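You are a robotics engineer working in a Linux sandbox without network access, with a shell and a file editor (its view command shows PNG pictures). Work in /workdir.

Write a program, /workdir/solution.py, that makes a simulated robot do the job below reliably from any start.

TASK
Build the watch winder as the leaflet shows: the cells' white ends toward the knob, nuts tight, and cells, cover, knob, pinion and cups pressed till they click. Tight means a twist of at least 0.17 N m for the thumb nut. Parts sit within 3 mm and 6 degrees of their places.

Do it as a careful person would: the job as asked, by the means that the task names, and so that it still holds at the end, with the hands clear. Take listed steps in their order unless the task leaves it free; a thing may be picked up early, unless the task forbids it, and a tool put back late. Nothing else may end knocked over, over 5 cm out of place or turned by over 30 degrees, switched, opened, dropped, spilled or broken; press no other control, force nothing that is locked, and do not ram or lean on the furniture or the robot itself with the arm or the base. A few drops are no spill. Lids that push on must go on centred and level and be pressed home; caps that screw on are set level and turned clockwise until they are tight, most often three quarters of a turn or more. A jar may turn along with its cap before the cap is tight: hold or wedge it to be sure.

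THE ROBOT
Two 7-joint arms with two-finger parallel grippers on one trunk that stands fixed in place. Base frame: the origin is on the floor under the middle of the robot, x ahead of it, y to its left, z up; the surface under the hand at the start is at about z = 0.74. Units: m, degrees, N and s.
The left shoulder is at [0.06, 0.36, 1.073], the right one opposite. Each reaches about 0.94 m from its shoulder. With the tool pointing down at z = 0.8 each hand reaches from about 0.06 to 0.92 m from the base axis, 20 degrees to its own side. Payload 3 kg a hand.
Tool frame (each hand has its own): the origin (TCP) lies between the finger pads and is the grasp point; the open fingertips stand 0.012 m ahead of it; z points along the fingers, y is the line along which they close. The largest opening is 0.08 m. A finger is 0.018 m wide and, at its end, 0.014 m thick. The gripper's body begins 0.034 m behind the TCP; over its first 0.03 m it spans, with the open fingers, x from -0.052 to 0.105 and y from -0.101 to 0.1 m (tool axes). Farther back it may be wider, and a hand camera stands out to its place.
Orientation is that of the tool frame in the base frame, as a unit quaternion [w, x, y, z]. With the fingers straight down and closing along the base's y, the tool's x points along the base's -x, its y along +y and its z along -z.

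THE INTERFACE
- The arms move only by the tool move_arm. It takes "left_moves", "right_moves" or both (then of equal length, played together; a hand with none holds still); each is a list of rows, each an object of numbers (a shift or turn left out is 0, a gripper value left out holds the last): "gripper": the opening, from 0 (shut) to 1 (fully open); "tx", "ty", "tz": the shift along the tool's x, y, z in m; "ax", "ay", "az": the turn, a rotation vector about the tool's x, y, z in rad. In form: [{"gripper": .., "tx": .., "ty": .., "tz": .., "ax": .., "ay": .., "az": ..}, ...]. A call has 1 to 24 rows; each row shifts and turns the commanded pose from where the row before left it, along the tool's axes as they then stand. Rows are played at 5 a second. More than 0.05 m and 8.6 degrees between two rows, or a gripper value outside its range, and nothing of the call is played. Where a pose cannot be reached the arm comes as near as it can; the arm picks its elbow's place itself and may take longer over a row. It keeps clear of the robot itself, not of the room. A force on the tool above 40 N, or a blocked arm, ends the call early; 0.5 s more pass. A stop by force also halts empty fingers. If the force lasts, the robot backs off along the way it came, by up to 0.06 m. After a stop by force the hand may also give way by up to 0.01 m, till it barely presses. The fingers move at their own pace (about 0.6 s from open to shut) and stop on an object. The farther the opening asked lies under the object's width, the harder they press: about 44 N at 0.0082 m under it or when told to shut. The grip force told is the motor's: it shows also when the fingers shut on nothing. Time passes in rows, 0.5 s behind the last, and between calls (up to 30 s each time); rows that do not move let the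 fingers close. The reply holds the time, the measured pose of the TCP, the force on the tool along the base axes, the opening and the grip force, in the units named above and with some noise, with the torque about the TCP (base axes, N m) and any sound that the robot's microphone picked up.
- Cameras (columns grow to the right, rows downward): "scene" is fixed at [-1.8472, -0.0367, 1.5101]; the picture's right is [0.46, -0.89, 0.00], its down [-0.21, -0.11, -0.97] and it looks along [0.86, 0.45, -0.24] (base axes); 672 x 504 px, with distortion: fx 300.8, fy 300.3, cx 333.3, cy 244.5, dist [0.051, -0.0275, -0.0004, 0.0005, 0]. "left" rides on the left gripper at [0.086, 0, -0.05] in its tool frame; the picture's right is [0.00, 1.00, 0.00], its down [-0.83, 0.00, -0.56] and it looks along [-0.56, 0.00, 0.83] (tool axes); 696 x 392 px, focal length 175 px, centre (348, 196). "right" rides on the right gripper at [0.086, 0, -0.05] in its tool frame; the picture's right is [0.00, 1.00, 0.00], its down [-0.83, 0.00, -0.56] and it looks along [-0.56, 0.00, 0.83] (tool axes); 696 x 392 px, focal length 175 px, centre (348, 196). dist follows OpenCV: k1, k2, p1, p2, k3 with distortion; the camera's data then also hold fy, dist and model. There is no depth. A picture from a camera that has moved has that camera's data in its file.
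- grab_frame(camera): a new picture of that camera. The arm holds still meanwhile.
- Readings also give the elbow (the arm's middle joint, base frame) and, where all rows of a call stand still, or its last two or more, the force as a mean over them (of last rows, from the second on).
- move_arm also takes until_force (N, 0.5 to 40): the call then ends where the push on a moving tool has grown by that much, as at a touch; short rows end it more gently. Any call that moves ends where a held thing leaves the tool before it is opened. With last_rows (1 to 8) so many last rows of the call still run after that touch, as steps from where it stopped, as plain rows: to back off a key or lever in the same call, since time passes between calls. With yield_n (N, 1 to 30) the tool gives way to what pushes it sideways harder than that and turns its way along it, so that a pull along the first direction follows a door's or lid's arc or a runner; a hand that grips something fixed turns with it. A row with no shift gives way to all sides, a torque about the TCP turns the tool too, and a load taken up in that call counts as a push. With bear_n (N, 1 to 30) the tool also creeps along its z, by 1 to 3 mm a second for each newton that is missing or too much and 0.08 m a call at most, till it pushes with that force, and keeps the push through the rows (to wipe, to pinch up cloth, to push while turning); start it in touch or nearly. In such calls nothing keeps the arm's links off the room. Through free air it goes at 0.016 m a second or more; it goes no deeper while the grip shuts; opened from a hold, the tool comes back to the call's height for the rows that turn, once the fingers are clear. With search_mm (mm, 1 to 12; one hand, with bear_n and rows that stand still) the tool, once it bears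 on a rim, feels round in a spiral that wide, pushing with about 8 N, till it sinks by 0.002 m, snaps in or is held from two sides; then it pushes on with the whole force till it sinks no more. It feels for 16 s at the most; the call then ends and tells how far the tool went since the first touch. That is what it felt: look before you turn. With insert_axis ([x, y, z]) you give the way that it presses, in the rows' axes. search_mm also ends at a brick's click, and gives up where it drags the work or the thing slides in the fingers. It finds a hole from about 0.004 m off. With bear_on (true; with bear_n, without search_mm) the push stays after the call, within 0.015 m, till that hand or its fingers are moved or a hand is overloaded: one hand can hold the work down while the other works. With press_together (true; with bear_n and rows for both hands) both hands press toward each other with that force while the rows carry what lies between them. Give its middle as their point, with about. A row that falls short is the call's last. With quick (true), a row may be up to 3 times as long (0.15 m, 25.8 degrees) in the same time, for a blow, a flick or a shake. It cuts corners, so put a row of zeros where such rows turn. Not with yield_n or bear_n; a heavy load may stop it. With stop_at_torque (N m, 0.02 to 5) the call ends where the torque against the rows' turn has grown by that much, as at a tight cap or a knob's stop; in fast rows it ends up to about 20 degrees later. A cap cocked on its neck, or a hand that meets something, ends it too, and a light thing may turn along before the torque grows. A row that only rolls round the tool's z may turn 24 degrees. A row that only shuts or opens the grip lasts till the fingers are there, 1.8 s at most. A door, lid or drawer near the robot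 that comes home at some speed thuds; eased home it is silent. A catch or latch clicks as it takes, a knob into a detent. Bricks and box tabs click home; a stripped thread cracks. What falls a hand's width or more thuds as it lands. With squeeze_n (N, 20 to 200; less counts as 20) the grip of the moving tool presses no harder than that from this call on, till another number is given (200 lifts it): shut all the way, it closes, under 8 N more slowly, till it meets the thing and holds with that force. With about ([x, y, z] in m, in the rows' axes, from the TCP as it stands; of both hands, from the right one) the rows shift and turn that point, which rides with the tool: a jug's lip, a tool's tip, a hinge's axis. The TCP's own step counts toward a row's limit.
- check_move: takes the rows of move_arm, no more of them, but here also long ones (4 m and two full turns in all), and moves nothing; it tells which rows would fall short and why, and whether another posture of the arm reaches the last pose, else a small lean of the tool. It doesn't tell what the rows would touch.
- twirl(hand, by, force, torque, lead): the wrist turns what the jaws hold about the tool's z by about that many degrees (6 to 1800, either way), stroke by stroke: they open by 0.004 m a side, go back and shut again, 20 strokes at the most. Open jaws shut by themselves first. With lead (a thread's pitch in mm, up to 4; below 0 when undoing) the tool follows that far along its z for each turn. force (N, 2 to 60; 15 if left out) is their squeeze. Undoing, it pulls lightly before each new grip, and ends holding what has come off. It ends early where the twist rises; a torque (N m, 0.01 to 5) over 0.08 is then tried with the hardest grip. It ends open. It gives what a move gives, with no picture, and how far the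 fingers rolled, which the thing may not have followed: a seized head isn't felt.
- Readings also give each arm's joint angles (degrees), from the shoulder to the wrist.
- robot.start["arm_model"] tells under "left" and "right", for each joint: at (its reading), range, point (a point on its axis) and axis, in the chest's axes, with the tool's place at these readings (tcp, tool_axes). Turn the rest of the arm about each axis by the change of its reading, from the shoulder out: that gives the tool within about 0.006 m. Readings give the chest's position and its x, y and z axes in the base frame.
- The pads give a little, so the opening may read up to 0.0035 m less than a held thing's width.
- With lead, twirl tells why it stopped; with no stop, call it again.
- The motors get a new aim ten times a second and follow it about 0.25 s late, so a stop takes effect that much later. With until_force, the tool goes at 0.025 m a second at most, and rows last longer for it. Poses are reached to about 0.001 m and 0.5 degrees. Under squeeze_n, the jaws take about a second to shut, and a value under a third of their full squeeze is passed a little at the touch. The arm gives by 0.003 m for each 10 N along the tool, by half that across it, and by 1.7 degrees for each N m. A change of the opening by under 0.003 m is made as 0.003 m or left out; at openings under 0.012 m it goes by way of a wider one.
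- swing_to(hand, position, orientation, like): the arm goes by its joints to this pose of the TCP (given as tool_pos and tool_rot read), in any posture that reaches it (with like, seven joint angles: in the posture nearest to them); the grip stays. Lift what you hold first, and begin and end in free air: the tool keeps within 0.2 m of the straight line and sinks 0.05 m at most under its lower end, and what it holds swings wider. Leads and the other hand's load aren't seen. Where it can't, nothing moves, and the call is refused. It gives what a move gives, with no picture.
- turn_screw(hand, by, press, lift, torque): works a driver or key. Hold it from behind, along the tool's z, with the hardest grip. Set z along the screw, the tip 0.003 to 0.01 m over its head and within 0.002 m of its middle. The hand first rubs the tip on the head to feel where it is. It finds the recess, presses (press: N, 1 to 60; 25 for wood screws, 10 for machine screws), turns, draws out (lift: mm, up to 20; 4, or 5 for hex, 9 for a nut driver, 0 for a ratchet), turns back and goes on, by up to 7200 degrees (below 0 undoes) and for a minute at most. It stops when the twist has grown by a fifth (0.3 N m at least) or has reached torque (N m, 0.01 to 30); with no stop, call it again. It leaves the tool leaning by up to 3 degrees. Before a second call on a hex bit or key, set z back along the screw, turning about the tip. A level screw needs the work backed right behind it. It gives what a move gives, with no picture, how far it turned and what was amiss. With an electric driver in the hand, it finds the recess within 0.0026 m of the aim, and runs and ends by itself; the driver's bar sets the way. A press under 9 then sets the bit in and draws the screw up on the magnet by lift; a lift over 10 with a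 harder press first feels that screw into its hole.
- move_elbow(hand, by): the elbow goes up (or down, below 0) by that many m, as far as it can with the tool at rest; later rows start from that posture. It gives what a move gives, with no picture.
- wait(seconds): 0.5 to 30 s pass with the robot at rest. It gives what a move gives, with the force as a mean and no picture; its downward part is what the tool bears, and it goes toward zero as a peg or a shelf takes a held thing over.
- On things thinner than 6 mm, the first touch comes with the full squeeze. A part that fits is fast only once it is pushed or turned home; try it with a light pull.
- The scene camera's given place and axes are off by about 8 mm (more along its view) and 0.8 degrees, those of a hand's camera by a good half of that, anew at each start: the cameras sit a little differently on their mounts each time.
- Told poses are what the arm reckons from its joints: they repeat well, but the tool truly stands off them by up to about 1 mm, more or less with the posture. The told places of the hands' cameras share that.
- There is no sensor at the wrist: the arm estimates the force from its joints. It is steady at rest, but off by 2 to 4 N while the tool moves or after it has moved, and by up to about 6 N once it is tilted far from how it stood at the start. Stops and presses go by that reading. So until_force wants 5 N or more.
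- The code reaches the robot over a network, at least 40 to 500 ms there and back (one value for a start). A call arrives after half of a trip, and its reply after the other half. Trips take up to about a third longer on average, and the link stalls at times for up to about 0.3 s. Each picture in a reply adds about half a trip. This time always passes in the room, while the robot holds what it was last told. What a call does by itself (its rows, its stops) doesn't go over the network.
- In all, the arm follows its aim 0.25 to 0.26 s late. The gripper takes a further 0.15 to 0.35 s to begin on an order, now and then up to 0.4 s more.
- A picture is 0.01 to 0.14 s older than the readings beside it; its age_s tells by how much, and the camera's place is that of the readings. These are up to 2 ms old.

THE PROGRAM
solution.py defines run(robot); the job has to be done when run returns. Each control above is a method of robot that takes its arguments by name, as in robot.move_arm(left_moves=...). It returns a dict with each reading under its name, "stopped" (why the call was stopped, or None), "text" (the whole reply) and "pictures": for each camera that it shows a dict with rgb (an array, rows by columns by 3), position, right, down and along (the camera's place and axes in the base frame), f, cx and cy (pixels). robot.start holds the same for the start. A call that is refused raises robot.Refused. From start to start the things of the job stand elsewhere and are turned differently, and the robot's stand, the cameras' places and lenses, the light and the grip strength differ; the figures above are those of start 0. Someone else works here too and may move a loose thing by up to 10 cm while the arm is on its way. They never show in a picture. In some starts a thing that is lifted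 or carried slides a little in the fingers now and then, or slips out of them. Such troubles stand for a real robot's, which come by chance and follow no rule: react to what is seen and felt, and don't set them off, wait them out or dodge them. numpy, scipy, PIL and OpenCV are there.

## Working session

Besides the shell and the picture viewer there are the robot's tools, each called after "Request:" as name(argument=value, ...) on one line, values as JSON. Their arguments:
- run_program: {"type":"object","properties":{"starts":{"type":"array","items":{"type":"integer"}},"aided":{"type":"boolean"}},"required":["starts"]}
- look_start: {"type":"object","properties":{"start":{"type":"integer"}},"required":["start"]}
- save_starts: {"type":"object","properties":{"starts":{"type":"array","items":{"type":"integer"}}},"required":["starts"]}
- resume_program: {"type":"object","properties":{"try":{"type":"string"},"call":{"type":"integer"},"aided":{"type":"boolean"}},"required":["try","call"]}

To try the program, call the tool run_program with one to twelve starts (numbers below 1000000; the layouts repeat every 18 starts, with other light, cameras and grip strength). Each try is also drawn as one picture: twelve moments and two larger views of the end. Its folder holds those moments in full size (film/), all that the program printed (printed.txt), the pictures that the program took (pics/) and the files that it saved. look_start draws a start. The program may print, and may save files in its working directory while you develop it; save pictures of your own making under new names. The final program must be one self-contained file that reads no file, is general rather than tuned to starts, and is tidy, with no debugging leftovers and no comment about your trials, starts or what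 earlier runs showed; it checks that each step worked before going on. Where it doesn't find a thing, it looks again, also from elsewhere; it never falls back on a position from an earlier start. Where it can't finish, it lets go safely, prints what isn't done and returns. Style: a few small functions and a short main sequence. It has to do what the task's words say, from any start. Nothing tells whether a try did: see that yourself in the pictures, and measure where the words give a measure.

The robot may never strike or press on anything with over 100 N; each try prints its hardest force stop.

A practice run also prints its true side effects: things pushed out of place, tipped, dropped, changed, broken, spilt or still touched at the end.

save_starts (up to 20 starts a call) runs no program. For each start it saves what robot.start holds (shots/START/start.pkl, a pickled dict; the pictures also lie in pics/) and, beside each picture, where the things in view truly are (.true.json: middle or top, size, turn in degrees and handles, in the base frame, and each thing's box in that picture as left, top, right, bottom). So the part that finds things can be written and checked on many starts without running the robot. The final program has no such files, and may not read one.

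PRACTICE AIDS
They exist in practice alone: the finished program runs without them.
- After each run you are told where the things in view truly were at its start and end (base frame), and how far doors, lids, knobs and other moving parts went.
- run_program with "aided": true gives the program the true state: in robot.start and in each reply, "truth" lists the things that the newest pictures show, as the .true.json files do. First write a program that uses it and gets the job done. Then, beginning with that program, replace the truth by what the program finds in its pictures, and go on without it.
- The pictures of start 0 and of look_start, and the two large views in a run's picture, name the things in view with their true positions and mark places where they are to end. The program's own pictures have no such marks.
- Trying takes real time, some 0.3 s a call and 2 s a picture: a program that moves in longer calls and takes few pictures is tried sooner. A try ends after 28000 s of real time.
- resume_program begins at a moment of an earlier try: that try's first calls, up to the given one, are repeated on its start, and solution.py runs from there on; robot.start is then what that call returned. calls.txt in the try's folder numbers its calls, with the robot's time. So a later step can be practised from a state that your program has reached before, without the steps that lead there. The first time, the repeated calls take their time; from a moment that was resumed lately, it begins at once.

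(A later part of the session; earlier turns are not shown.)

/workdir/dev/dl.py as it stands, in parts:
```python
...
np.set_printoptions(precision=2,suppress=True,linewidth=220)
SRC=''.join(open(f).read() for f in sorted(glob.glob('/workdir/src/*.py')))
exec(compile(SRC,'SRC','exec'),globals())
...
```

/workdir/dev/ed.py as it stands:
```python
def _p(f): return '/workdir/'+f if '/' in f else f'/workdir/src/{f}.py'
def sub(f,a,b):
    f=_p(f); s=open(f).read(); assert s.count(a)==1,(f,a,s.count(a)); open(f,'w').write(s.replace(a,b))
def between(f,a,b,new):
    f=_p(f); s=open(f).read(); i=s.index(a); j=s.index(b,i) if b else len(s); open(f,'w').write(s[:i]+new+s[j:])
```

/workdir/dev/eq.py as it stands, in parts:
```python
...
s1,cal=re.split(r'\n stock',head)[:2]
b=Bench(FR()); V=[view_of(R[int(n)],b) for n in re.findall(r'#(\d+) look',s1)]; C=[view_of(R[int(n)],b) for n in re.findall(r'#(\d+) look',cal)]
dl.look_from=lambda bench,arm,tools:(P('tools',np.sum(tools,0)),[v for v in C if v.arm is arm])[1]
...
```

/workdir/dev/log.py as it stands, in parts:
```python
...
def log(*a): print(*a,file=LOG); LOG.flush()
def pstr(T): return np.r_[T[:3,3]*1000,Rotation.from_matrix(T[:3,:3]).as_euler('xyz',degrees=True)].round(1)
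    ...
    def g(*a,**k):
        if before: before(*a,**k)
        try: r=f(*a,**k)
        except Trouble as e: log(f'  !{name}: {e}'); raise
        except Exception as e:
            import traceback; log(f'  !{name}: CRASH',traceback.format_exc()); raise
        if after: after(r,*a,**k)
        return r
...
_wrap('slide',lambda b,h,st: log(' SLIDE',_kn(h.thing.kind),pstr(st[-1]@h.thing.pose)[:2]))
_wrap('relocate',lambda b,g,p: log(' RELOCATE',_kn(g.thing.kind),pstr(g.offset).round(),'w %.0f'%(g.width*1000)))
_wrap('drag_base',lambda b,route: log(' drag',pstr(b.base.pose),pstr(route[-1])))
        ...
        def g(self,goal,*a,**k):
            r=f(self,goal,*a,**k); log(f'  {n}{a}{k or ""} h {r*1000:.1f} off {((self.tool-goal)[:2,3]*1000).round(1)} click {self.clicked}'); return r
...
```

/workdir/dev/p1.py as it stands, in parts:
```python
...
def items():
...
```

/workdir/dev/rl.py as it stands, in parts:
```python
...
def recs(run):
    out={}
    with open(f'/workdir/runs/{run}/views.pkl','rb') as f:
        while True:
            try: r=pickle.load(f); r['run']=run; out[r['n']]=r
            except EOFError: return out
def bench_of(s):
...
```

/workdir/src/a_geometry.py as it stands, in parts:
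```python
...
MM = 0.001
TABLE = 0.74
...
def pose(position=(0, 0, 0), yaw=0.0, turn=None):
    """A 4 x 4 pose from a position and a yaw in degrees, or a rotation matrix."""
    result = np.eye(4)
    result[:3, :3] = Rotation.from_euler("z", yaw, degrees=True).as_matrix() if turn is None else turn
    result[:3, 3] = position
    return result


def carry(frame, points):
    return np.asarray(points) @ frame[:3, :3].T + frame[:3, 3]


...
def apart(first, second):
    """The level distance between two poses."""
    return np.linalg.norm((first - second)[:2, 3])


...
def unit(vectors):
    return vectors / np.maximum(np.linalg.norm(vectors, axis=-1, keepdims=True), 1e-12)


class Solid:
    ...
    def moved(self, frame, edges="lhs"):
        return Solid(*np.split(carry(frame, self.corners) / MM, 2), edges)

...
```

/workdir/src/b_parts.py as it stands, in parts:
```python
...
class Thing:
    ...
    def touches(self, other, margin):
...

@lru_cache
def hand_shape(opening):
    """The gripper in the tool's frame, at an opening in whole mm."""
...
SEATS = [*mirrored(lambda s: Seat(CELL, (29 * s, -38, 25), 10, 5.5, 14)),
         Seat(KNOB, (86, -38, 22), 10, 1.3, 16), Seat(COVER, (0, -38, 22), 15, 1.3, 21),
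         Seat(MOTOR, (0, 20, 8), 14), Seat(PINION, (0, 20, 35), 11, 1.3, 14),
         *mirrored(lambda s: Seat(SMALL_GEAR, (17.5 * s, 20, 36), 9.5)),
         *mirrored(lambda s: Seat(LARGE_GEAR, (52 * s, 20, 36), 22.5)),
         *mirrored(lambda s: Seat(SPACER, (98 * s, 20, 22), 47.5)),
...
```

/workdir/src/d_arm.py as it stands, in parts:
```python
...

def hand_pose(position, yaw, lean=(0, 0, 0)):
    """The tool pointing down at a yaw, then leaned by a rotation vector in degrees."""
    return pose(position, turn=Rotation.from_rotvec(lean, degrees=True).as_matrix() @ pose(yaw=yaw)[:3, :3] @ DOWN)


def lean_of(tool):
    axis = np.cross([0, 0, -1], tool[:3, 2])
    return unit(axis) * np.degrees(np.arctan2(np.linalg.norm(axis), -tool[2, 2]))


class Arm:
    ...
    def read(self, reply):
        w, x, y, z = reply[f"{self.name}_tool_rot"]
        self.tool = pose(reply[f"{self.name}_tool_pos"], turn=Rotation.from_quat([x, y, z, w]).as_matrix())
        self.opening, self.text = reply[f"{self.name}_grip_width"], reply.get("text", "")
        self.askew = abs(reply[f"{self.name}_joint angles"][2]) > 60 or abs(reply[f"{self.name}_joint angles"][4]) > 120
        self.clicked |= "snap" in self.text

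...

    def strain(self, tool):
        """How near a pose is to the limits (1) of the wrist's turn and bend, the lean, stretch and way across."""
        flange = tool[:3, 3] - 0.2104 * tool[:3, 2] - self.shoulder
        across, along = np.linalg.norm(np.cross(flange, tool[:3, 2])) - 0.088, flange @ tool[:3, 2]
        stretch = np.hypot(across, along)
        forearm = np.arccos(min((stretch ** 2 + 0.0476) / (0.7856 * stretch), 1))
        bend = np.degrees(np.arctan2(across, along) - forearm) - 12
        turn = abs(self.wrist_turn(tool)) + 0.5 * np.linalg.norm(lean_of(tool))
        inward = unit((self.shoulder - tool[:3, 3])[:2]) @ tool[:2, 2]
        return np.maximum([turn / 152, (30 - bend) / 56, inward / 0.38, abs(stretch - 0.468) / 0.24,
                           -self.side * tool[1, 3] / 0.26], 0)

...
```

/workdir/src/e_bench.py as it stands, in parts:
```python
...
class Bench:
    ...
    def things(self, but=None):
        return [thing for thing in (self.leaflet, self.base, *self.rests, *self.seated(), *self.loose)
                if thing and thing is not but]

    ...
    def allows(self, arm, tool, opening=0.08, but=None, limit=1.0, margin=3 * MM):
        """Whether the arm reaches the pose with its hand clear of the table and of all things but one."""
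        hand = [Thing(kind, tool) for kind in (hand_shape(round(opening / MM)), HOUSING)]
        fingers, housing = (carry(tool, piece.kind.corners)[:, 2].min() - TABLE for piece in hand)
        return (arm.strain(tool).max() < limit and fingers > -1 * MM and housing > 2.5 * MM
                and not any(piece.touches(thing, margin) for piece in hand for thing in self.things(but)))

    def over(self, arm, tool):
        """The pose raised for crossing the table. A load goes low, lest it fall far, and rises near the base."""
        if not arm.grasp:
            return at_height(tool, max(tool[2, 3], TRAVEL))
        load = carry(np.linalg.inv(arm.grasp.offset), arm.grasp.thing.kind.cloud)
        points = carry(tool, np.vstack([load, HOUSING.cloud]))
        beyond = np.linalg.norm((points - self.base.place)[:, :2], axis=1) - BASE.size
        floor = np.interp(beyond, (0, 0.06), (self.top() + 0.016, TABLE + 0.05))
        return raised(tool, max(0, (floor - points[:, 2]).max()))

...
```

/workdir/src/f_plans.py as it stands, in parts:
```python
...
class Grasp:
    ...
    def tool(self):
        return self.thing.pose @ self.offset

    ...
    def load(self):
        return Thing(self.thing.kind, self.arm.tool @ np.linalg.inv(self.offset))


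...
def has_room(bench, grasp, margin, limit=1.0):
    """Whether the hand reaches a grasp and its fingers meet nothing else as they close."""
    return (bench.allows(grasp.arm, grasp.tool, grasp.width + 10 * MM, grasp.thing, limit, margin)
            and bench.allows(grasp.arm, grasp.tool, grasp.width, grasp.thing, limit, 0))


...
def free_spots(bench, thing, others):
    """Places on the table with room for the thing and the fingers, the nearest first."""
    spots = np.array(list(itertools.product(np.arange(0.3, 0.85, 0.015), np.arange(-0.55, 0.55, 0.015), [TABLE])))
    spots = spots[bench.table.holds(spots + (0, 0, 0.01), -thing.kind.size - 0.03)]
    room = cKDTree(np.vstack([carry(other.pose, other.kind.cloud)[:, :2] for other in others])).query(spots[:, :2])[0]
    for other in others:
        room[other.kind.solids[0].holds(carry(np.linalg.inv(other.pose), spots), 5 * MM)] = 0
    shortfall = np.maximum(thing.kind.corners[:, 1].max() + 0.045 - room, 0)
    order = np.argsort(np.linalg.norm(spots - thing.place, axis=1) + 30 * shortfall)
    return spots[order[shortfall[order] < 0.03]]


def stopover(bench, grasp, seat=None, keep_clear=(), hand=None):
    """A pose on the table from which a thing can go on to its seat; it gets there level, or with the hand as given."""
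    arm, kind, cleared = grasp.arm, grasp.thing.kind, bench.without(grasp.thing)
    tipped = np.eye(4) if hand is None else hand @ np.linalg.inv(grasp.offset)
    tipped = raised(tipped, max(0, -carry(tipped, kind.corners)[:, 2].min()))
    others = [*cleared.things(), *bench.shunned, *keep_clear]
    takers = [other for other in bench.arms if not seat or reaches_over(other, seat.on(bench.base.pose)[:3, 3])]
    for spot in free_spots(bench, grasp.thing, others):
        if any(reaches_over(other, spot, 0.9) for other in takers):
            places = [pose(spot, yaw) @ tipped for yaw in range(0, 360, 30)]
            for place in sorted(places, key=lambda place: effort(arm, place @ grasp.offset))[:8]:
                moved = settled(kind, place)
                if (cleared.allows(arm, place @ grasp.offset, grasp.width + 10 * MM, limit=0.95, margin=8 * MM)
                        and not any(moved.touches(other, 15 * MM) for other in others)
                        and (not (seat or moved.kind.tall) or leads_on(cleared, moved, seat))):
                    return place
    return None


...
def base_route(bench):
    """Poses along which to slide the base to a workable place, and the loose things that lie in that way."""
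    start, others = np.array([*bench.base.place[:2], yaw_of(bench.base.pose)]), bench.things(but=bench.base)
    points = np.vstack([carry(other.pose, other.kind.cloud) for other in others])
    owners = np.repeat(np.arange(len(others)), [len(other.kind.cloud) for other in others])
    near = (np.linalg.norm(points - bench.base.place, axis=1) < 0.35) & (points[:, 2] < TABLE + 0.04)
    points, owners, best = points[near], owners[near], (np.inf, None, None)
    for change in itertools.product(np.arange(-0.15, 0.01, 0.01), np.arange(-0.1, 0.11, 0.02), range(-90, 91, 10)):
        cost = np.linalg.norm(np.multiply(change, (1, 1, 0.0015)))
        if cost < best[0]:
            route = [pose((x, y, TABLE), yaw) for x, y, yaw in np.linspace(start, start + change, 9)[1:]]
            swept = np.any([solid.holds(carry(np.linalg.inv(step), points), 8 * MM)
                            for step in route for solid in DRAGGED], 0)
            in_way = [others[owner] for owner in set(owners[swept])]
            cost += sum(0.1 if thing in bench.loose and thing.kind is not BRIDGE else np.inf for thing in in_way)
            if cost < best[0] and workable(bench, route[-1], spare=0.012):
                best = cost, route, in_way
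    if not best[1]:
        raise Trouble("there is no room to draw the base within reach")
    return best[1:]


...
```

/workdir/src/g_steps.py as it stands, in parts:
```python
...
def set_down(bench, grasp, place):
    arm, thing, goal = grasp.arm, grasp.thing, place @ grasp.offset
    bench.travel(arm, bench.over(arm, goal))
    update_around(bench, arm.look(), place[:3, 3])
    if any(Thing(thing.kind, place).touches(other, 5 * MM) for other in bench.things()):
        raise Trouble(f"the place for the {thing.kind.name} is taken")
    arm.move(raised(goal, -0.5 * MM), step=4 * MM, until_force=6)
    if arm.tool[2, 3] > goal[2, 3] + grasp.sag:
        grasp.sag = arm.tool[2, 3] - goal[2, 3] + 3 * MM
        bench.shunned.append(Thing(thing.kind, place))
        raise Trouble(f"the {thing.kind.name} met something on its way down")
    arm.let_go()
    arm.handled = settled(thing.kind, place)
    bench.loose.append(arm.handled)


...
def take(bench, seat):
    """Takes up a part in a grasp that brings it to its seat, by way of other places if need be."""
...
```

```bash
cd /workdir/dev; export OMP_NUM_THREADS=1; cat > fk.py <<'E'
from rl import *
S=pickle.load(open(sorted(glob.glob('/workdir/shots/*/start.pkl'))[0],'rb')); M=S['arm_model']
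def fk(h,q):
    m=M[h]; J=m['joints'] if 'joints' in m else m; T=pose((0,0,1.073)); P=[];A=[]
    for j,a in zip(J,q):
        p=np.array(j['point']); P.append(carry(T,p)); A.append(T[:3,:3]@j['axis'])
        T=T@pose(p)@pose(turn=Rotation.from_rotvec(np.array(j['axis'])*(a-j['at']),degrees=True).as_matrix())@pose(-p)
    return np.array(P),np.array(A),carry(T,m['tcp']),T[:3,:3]@np.array(m['tool_axes']).T
if __name__=='__main__':
  print({k:(v if k!='joints' else v[0]) for k,v in M['left'].items()})
  for run,n,h,q in (('036_start114',469,'left',[13,85,21,42,-58,17,-138]),('037_start125',1006,'left',[70,77,-44,88,36,-6,-149]),('037_start131',278,'right',[6,72,17,60,-91,16,-97]),('041_start162',683,'left',[64,66,-35,108,26,-25,-150])):
    P,A,t,ax=fk(h,q); R=recs(run); b=bench_of(R[max(x for x in R if x<n)]['state'])
    print(run,'elbow',P[3]*1000,'j5',P[4]*1000,'j6',P[5]*1000,A[5],'j7',P[6]*1000,'tcp',t*1000,'base',pstr(b.base.pose)[[0,1,5]],len(b.done),'leaflet',pstr(b.leaflet.pose)[[0,1,5]])
    line=np.linspace(P[5]-0.384*A[4]*np.sign(A[4]@(P[5]-P[3])),P[5],40)
    print('   ',sorted([(round(cKDTree(line).query(carry(t.pose,t.kind.cloud))[0].min()*1000),t.kind.name) for t in b.things()])[:3])
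E
python3 fk.py
```

```text
{'at': [8.95, -0.31, 3.59, 118.09, -0.04, 62.26, 12.49], 'range': [[-164.0, 164.0], [-99.0, 99.0], [-164.0, 164.0], [6.0, 174.0], [-164.0, 164.0], [-33.0, 179.0], [-209.0, 119.0]], 'point': [[0.06, 0.36, 0.0], [0.06, 0.36, 0.0], [0.0583, 0.3603, 0.316], [0.1388, 0.3424, 0.3164], [0.508, 0.2603, 0.2105], [0.508, 0.2603, 0.2105], [0.5939, 0.2413, 0.1034]], 'axis': [[0.0, 0.0, -1.0], [0.1555, 0.9878, 0.0], [0.0054, -0.0008, -1.0], [0.217, 0.9762, 0.0003], [-0.8637, 0.1919, 0.4661], [0.2173, 0.9761, 0.0009], [0.0006, -0.001, 1.0]], 'slides': [False, False, False, False, False, False, False], 'tcp': [0.5938, 0.2414, 0.0034], 'tool_axes': [[-1.0, 0.001, 0.0006], [0.001, 1.0, 0.001], [-0.0006, 0.001, -1.0]]}Traceback (most recent call last):
  File "/workdir/dev/fk.py", line 12, in <module>
    P,A,t,ax=fk(h,q); R=recs(run); b=bench_of(R[max(x for x in R if x<n)]['state'])
             ~~^^^^^
  File "/workdir/dev/fk.py", line 6, in fk
    p=np.array(j['point']); P.append(carry(T,p)); A.append(T[:3,:3]@j['axis'])
               ~^^^^^^^^^
TypeError: string indices must be integers, not 'str'
```

```bash
cd /workdir/dev; export OMP_NUM_THREADS=1; python3 - <<'E'
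from ed import *
sub('dev/fk.py',"J=m['joints'] if 'joints' in m else m;","J=[dict(point=p,axis=a,at=t) for p,a,t in zip(m['point'],m['axis'],m['at'])];")
sub('dev/fk.py',"  print({k:(v if k!='joints' else v[0]) for k,v in M['left'].items()})\n","")
E
python3 fk.py
```

```text
036_start114 elbow [ 366.59  258.94 1023.87] j5 [696.97 110.73 871.73] j6 [696.97 110.73 871.73] [0.68 0.58 0.45] j7 [796.74  20.87 837.35] tcp [861.55   1.91 763.6 ] base [676.48 -18.89 -88.97] 7 leaflet [ 912.9  -100.5    -3.81]
    [(68, 'base'), (121, 'cover'), (134, 'cell')]
037_start125 elbow [ 223.74   77.78 1086.31] j5 [525.4   22.5  840.93] j6 [525.4   22.5  840.93] [0.32 0.86 0.4 ] j7 [656.14 -22.8  832.81] tcp [734.13 -22.82 770.22] base [ 783.28 -193.5   -78.96] 11 leaflet [ 920.21 -109.5     0.87]
    [(85, 'bridge'), (89, 'cell rest'), (103, 'bridge rest')]
037_start131 elbow [ 380.59 -302.02 1095.67] j5 [ 706.56 -182.15  912.17] j6 [ 706.56 -182.15  912.17] [-0.68  0.06 -0.73] j7 [784.52 -88.53 846.33] tcp [857.45 -82.89 778.14] base [647.81 -77.51 -87.62] 1 leaflet [ 885.12 -142.5     4.4 ]
    [(107, 'base'), (169, 'cup'), (170, 'cell')]
041_start162 elbow [ 241.14   96.64 1139.83] j5 [483.55 110.79 831.12] j6 [483.55 110.79 831.12] [0.31 0.86 0.4 ] j7 [614.32  65.02 827.28] tcp [694.13  64.2  767.03] base [ 685.37 -111.61   -2.85] 10 leaflet [880.67 -37.5    2.2 ]
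    [(85, 'bridge'), (93, 'cell rest'), (104, 'bridge rest')]
```

```bash
cd /workdir/dev; export OMP_NUM_THREADS=1; cat > fk2.py <<'E'
from fk import *
import re
D=[]
for d in sorted(glob.glob('/workdir/runs/03[3-9]_*')+glob.glob('/workdir/runs/04*')):
    run=d.split('/')[-1]; R=None; last=None
    for l in open(d+'/log.txt'):
        m=re.match(r'    #(\d+) \S+ (l|r) .*?\[([^]]*)\] yaw (\S+) lean (\S+) j \[([^]]*)\]',l)
        if not m: continue
        p=np.array(m[3].split(),float)/1000
        if float(m[5])<17 or p[2]>0.795 or 'until_force' not in l: continue
        R=R or recs(run); ns=[x for x in R if x<int(m[1])]
        if not ns: continue
        h={'l':'left','r':'right'}[m[2]]; q=eval(m[6]); P,A,t,ax=fk(h,q)
        D.append(dict(run=run,n=int(m[1]),h=h,q=q,tool=pose(p,turn=Rotation.from_matrix(ax).as_matrix()),wrist=P[5]+p-t,a6=A[5],a5=A[4],hit='leant' in l or 'passed its limit' in l,state=R[max(ns)]['state']))
pickle.dump(D,open('/tmp/fk.pkl','wb')); print(len(D))
E
python3 fk2.py; cat > fk3.py <<'E'
from fk import *
D=pickle.load(open('/tmp/fk.pkl','rb')); O=[]
for d in D:
    b=bench_of(d['state']); arm=b.arms[d['h']=='right']; T=d['tool']; z=T[:3,2]; fl=T[:3,3]-0.2104*z
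    ax=unit(np.cross(z,arm.shoulder-fl)); off=np.cross(ax,z); true=unit(d['wrist']-fl); ang=np.degrees(np.arctan2(true@ax,true@off))
    pts=np.vstack([carry(t.pose,t.kind.cloud) for t in b.things()]); C=[]
    for s in (1,-1):
        line=np.linspace(d['wrist'],d['wrist']+s*0.075*d['a6'],8); C+=[min(cKDTree(line).query(pts)[0].min(),line[:,2].min()-TABLE)*1000-50]
    O.append((d['run'],d['n'],d['h'][0],d['hit'],np.array([np.linalg.norm(lean_of(T)),d['q'][4],d['q'][5],d['q'][2],ang,(d['wrist'][2]-TABLE)*1000,(fl+0.088*off)[2]*1000-740,ax@d['a6'],*C]).round(0)))
print('lean j5 j6 j3 ang height predicted dot clear+ clear-')
for o in sorted(O,key=lambda o:min(o[4][-2:]))[:32]: print(*o)
print([o for o in O if o[3] and min(o[4][-2:])>20])
A=np.array([o[4] for o in O]); print(np.percentile(abs(A[:,4]),[50,90,97,100]),np.percentile(abs(A[A[:,0]>40,4]),[50,90,97,100]))
E
python3 fk3.py
```

```text
373
lean j5 j6 j3 ang height predicted dot clear+ clear-
036_start114 469 l True [ 42. -58.  17.  21.  27. 132. 122.   1.  23.  -2.]
037_start132 504 l False [ 52.   6.   3. -53.  -5. 127. 135.   1.  48.   3.]
041_start162 683 l True [ 53.  26. -25. -35. -35.  83. 117.   1.  30.   3.]
037_start131 278 r True [ 47. -91.  16.  17. -52. 179. 133.   1.   6.  65.]
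037_start135 1227 l False [ 52.  52.  -3. -51. -45.  99. 150.   1.  49.   6.]
037_start125 1006 l True [ 51.  36.  -6. -44. -33. 107. 137.   1.  40.   7.]
035_start107 230 l False [ 52.  22. -15. -42. -24. 106. 131.   1.  44.  10.]
035_start107 219 l False [ 53.   5.   0. -24.  -5.  96. 101.   1.  26.  12.]
040_start158 475 l False [ 42. -69.  20.  34.  29. 132. 123.   1.  29.  12.]
035_start104 457 l False [ 42. -60.  24.  13.  22. 149. 134.   1.  32.  17.]
038_start140 349 l False [ 42. -50.  22.   7.  20. 147. 135.   1.  31.  17.]
039_start158 394 l False [ 42. -59.  24.  13.  22. 148. 134.   1.  33.  17.]
040_start104 352 l False [ 42. -56.  23.  10.  23. 148. 133.   1.  33.  17.]
040_start158 410 l False [ 41. -63.  25.  16.  25. 153. 137.   1.  37.  19.]
042_start174 562 l False [ 35.  55.  26. -51. -25. 140. 152.   1.  62.  19.]
042_start174 574 l False [ 52.   2.   9. -53.  -2. 136. 140.   1.  84.  19.]
036_start122 458 l False [ 41. -66.  26.  19.  24. 153. 137.   1.  37.  20.]
042_start176 445 l False [ 41. -55.  23.  10.  23. 152. 138.   1.  36.  20.]
037_start125 1089 l False [ 52.  -5. -12. -52.   5. 130. 126.   1.  71.  22.]
037_start134 747 l False [ 51.   3.  11. -55.  -3. 147. 152.   1.  89.  23.]
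037_start131 746 l False [ 52. -20.  55. -36.   8. 170. 162.   1.  53.  25.]
037_start131 1693 r False [ 52. -71.  54.   0. -31. 197. 164.   1.  26.  69.]
037_start133 750 l False [ 52.  25.  34. -62. -15. 140. 161.   1.  79.  27.]
042_start174 283 l False [ 52.  15.  -4. -54. -12. 134. 151.   1.  84.  27.]
039_start150 974 r False [  51. -110.   53.   35.  -34.  172.  134.    1.   29.   57.]
037_start131 1756 r False [ 52. -74.  53.   1. -33. 190. 155.   1.  40.  63.]
034_start10 508 l False [ 35. -11. -14. -41.  10. 168. 163.   1.  92.  45.]
037_start125 460 l False [ 42.  44.   0. -40. -38. 133. 159.   1.  68.  47.]
034_start10 389 l False [ 52.  -5.  25. -54.   3. 165. 163.   1. 105.  49.]
037_start124 538 l False [ 53.  22.  64. -58. -15. 173. 190.   1.  89.  49.]
039_start150 908 r False [ 23. -25.  32.  17. -10. 175. 177.   1.  50.  77.]
035_start104 935 r False [ 42. -31.  15.  -6. -15. 140. 133.   1.  52.  90.]
[('036_start119', 354, 'l', True, array([ 51.,   6.,  63., -50.,  -3., 185., 190.,   1.,  91.,  57.]))]
[ 20.    41.8   54.84 107.  ] [24.   43.   62.04 71.  ]
```

```bash
cd /workdir/dev; export OMP_NUM_THREADS=1; cat > fk4.py <<'E'
from fk import *
D=pickle.load(open('/tmp/fk.pkl','rb')); O=[]
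for d in D:
    b=bench_of(d['state']); arm=b.arms[d['h']=='right']; T=d['tool']; z=T[:3,2]; fl=T[:3,3]-0.2104*z
    ax=unit(np.cross(z,arm.shoulder-fl)); w=fl+0.088*np.cross(ax,z)
    pts=np.vstack([carry(t.pose,t.kind.cloud) for t in b.things()]); K=cKDTree(pts); C=[]
    for s in (1,-1):
        line=np.linspace(d['wrist'],d['wrist']+s*0.075*d['a6'],8); C+=[min(K.query(line)[0].min(),line[:,2].min()-TABLE)*1000-50]
    P=fk(d['h'],d['q'])[0]; 
    # prediction with the forearm coming from above the shoulder
    row=[]
    for up in (0,0.15,0.3):
        ax=unit(np.cross(z,arm.shoulder+(0,0,up)-fl)); w=fl+0.088*np.cross(ax,z); line=np.linspace(w-0.075*ax,w+0.075*ax,9)
        row+=[np.linalg.norm(w-d['wrist'])*1000,min(K.query(line)[0].min(),line[:,2].min()-TABLE)*1000-50,min(K.query(w)[0],w[2]-TABLE)*1000]
    O.append((d['run'],d['n'],d['h'][0],d['hit'],'set' if arm.grasp else 'pick',np.array([np.linalg.norm(lean_of(T)),min(C),*row]).round(0)))
for o in sorted(O,key=lambda o:o[5][1])[:36]: print(*o)
A=np.array([o[5] for o in O]); B=A[A[:,0]>33]; print(len(B),np.percentile(B[:,[2,5,8]],[50,90,100],axis=0))
for c in (3,4,6,7,9,10):
    t=A[A[:,1]<13,c].max(); print(c,'threshold',t,'banned',(A[:,c]<=t).sum(),'of them picks',sum(o[4]=='pick' and o[5][c]<=t for o in O))
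E
python3 fk4.py
```

```text
036_start114 469 l True pick [42. -2. 42.  5. 55. 36.  4. 56. 25.  4. 60.]
037_start132 504 l False set [ 52.   3.   9.   7. 106.  28.  17. 123.  47.  34. 139.]
041_start162 683 l True set [ 53.   3.  54.  12. 108.  85.  33. 131. 114.  56. 158.]
037_start131 278 r True pick [47.  6. 78. 16. 69. 63. 12. 71. 38.  9. 85.]
037_start135 1227 l False set [ 52.   6.  67.  41. 142.  88.  60. 156. 104.  80. 169.]
037_start125 1006 l True set [ 51.   7.  50.  20. 125.  72.  35. 142.  95.  54. 165.]
035_start107 230 l False set [ 52.  10.  36.  27. 119.  63.  36. 139.  89.  55. 163.]
035_start107 219 l False pick [ 53.  12.   8.   8.  81.  30.  -6.  98.  71.  17. 140.]
040_start158 475 l False pick [42. 12. 44. 15. 65. 41. 15. 66. 34. 15. 67.]
035_start104 457 l False pick [42. 17. 34. 10. 73. 21. 10. 76.  5. 17. 84.]
038_start140 349 l False pick [42. 17. 31. 13. 73. 19. 13. 76.  4. 18. 83.]
039_start158 394 l False pick [42. 17. 33. 11. 73. 21. 11. 76.  5. 17. 84.]
040_start104 352 l False pick [42. 17. 35. 10. 73. 22. 11. 76.  6. 17. 83.]
040_start158 410 l False pick [41. 19. 38. 15. 75. 27. 15. 78. 11. 19. 84.]
042_start174 562 l False pick [ 35.  19.  38.  27. 148.  47.  35. 155.  58.  47. 160.]
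042_start174 574 l False set [ 52.  19.   4.  22. 137.  21.  34. 150.  39.  52. 160.]
036_start122 458 l False pick [41. 20. 37. 15. 76. 25. 15. 78.  9. 19. 85.]
042_start176 445 l False pick [41. 20. 35. 16. 75. 24. 16. 78.  8. 20. 85.]
037_start125 1089 l False set [ 52.  22.   8.  20. 120.  19.  37. 136.  45.  59. 155.]
037_start134 747 l False set [ 51.  23.   6.  29. 144.  23.  50. 160.  39.  63. 166.]
037_start131 746 l False set [ 52.  25.  13.  13.  97.   3.  26. 105.  12.  40. 112.]
037_start131 1693 r False set [ 52.  26.  47. -26.  82.  32.  -9.  95.  19.   6. 106.]
037_start133 750 l False set [ 52.  27.  24.  49. 148.  38.  63. 159.  51.  75. 169.]
042_start174 283 l False set [ 52.  27.  19.  42. 151.  41.  61. 167.  60.  81. 177.]
039_start150 974 r False pick [ 51.  29.  51. -11.  75.  34.   5.  86.  16.  22.  98.]
037_start131 1756 r False set [ 52.  40.  50.  -0.  82.  36.  12.  92.  22.  23. 102.]
034_start10 508 l False pick [ 35.  45.  16.  44. 132.   4.  49. 146.  23.  62. 163.]
037_start125 460 l False set [ 42.  47.  57.  55. 146.  73.  65. 156.  91.  72. 170.]
034_start10 389 l False set [ 52.  49.   5.  45. 152.  12.  61. 165.  26.  72. 176.]
037_start124 538 l False set [ 53.  49.  24.  76. 147.  35.  88. 150.  44.  97. 152.]
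039_start150 908 r False pick [ 23.  50.  16.  57. 121.  16.  57. 121.  16.  57. 121.]
035_start104 935 r False pick [ 42.  52.  23.  38. 133.  12.  45. 138.   7.  56. 146.]
036_start120 190 r False pick [ 31.  53.  27.  39. 137.  18.  43. 143.   9.  50. 149.]
040_start104 839 r False pick [ 43.  54.  35.  37. 133.  23.  45. 138.   6.  56. 146.]
040_start158 950 r False pick [ 43.  56.  38.  37. 133.  26.  45. 138.   9.  56. 147.]
042_start176 1004 r False pick [ 42.  56.  38.  38. 133.  26.  45. 138.   9.  57. 147.]
163 [[ 37.   27.   21. ]
 [ 72.   65.   55.8]
 [141.  133.  116. ]]
3 threshold 41.0 banned 45 of them picks 27
4 threshold 142.0 banned 71 of them picks 48
6 threshold 60.0 banned 55 of them picks 34
7 threshold 156.0 banned 96 of them picks 58
9 threshold 80.0 banned 101 of them picks 61
10 threshold 169.0 banned 133 of them picks 82
```

```bash
cd /workdir/dev; export OMP_NUM_THREADS=1 OPENBLAS_NUM_THREADS=1; cp -r ../src /tmp/src_042; python3 - <<'E'
from ed import *
sub('d_arm','''    def strain(self, tool):''','''    def wrist(self, tool):
        """Points along the axis on which the wrist bends, as it stands with the elbow up."""
        flange = tool[:3, 3] - HAND_LENGTH * tool[:3, 2]
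        axis = unit(np.cross(tool[:3, 2], self.shoulder - flange))
        return flange + WRIST_OFFSET * np.cross(axis, tool[:3, 2]) + np.linspace(-axis, axis, 9) * 0.075

    def strain(self, tool):''')
sub('d_arm','tool[:3, 3] - 0.2104 * tool[:3, 2] - self.shoulder','tool[:3, 3] - HAND_LENGTH * tool[:3, 2] - self.shoulder')
sub('d_arm','tool[:3, 2])) - 0.088, flange','tool[:3, 2])) - WRIST_OFFSET, flange')
sub('d_arm','''def hand_pose(''','''HAND_LENGTH, WRIST_OFFSET, WRIST_RADIUS = 0.2104, 0.088, 0.05


def hand_pose(''')
sub('b_parts','''@lru_cache
def hand_shape''','''def cloud_of(things):
    return np.vstack([carry(thing.pose, thing.kind.cloud) for thing in things])


@lru_cache
def hand_shape''')
sub('f_plans','cKDTree(np.vstack([carry(other.pose, other.kind.cloud)[:, :2] for other in others])).query','cKDTree(cloud_of(others)[:, :2]).query')
sub('f_plans','cKDTree(np.vstack([carry(other.pose, other.kind.cloud)[:, :2] for other in others]))','cKDTree(cloud_of(others)[:, :2])')
sub('f_plans','np.vstack([carry(other.pose, other.kind.cloud) for other in others])','cloud_of(others)')
sub('e_bench','''    def over(self''','''    def wrist_room(self, arm, tool):
        """About how far the wrist, which a leaning hand brings low, stays from the table and the things on it."""
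        wrist = arm.wrist(tool)
        return min(cKDTree(wrist).query(cloud_of(self.things()))[0].min(), wrist[:, 2].min() - TABLE) - WRIST_RADIUS

    def over(self''')
sub('f_plans','''            and bench.allows(grasp.arm, grasp.tool, grasp.width, grasp.thing, limit, 0))''','''            and bench.allows(grasp.arm, grasp.tool, grasp.width, grasp.thing, limit, 0)
            and bench.wrist_room(grasp.arm, grasp.tool) > 3 * margin)''')
sub('f_plans','''"""Whether the hand reaches a grasp and its fingers meet nothing else as they close."""''','''"""Whether the hand reaches a grasp with the wrist clear, and its fingers meet nothing else as they close."""''')
sub('f_plans','''                        and not any(moved.touches(other, 15 * MM) for other in others)
''','''                        and cleared.wrist_room(arm, place @ grasp.offset) > 0.045
                        and not any(moved.touches(other, 15 * MM) for other in others)
''')
sub('g_steps','step=4 * MM, until_force=6','step=2.5 * MM, until_force=6')
E
cat > fk5.py <<'E'
import sys,glob
_g=glob.glob; SD=sys.argv[1]
glob.glob=lambda p:_g(p.replace('/workdir/src',SD))
from rl import *
import dl,re
class Done(Exception): pass
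def rel(b,g,p): raise Done('rel %s lean %.0f->%.0f'%(g.thing.kind.name,np.linalg.norm(lean_of(g.tool)),np.linalg.norm(lean_of(p@g.offset))),' d %.0f'%(apart(g.thing.pose,p)*1000),*(['room %.0f %.0f'%(b.wrist_room(g.arm,g.tool)*1000,b.wrist_room(g.arm,p@g.offset)*1000)] if hasattr(b,'wrist_room') else []))
def sl(b,t,s): raise Done('slide')
def pk(b,g): raise Done('direct')
dl.relocate,dl.slide,dl.pick=rel,sl,pk
for d in sorted(glob.glob('/workdir/runs/03[679]_*')+glob.glob('/workdir/runs/04[12]*')):
    run=d.split('/')[-1]; R=recs(run); L=open(d+'/log.txt').read().split('\n')
    for i,l in enumerate(L):
        if l.startswith(' RELOCATE'):
            n=[int(m[1]) for x in L[i:i+14] for m in [re.search(r'#(\d+) look',x)] if m]
            if not n: continue
            b=bench_of(R[n[0]]['state']); t0=time.time()
            try: take(b,SEATS[len(b.done)])
            except (Done,Trouble) as e: print(run,n[0],'|'.join(e.args),'|%.1f'%(time.time()-t0),flush=True)
E
(python3 fk5.py /tmp/src_042 > /tmp/e1.txt 2>&1 & python3 fk5.py /workdir/src > /tmp/e2.txt 2>&1; wait); wc -l /tmp/e[12].txt; paste -d'#' /tmp/e1.txt /tmp/e2.txt | awk -F'#' '{split($1,a,"|"); n=split($2,b,"|"); split(a[2],p," "); split(b[2],q," "); if (a[1]!=b[1] || b[n]>8 || q[2]>p[2]+80) print}' | cut -c1-200
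```

```text
  319 /tmp/e1.txt
  319 /tmp/e2.txt
  638 total
037_start124 839 rel large gear lean 23->23| d 120 |12.5#037_start124 839 rel large gear lean 23->23| d 120|room 155 157 |12.7
037_start125 990 rel spacer lean 35->52| d 14 |0.1#037_start125 990 rel spacer lean 35->52| d 139|room 91 90 |0.8
037_start128 397 rel motor lean 20->52| d 62 |0.1#037_start128 397 rel motor lean 20->52| d 183|room 133 92 |0.3
037_start128 532 rel pinion lean 9->10| d 119 |18.7#037_start128 532 rel pinion lean 9->10| d 119|room 147 151 |18.6
037_start131 274 rel cell lean 47->47| d 294 |1.2#037_start131 274 rel cell lean 21->21| d 227|room 73 75 |2.5
037_start131 735 rel small gear lean 20->52| d 48 |0.1#037_start131 735 rel small gear lean 20->52| d 186|room 85 46 |0.5
037_start131 1681 rel gold watch lean 38->52| d 51 |0.0#037_start131 1681 rel gold watch lean 38->52| d 153|room 38 80 |0.4
037_start132 488 rel pinion lean 20->52| d 71 |0.1#037_start132 488 rel pinion lean 20->52| d 273|room 133 58 |0.7
037_start133 58 slide |41.9#037_start133 58 slide |41.8
037_start133 348 rel cover lean 35->52| d 189 |0.1#037_start133 348 rel cover lean 20->52| d 97|room 148 81 |0.9
039_start150 970 rel thumb nut lean 52->35| d 248 |0.3#039_start150 970 rel thumb nut lean 10->10| d 195|room 89 135 |0.6
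039_start151 59 slide |42.5#039_start151 59 slide |42.0
041_start169 59 slide |37.4#041_start169 59 slide |37.7
041_start169 1182 rel thumb nut lean 6->6| d 161 |10.2#041_start169 1182 rel thumb nut lean 6->6| d 161|room 157 162 |10.6
041_start169 1469 rel thumb nut lean 13->13| d 174 |24.1#041_start169 1469 rel thumb nut lean 13->13| d 174|room 149 117 |23.3
041_start169 1471 rel thumb nut lean 13->13| d 160 |24.6#041_start169 1471 rel thumb nut lean 13->13| d 160|room 150 117 |24.3
042_start169 59 slide |42.3#042_start169 59 slide |41.1
042_start174 558 rel motor lean 35->52| d 80 |0.0#042_start174 558 rel motor lean 35->52| d 180|room 26 45 |0.3
```

```bash
cd /workdir; wc -l src/*.py; awk 'length>120' src/*.py; cat dev/build.sh; ls; ls runs | tail -5
```

```text
  147 src/a_geometry.py
  217 src/b_parts.py
  133 src/c_edges.py
  162 src/c_search.py
   91 src/c_tumble.py
  154 src/d_arm.py
  292 src/e_bench.py
  252 src/f_plans.py
  332 src/g_steps.py
 1780 total
#!/bin/sh
# build.sh [extra files]: solution.py = src + extras
cd /workdir && cat src/*.py "$@" > solution.py && python3 -c "import ast;ast.parse(open('/workdir/solution.py').read())" && wc -l solution.py
dev
pics
runs
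shots
solution.py
src
start0
tools_truth.py
truth_all.txt
042_start177
042_start178
042_start179
042_start180
042_start181
```

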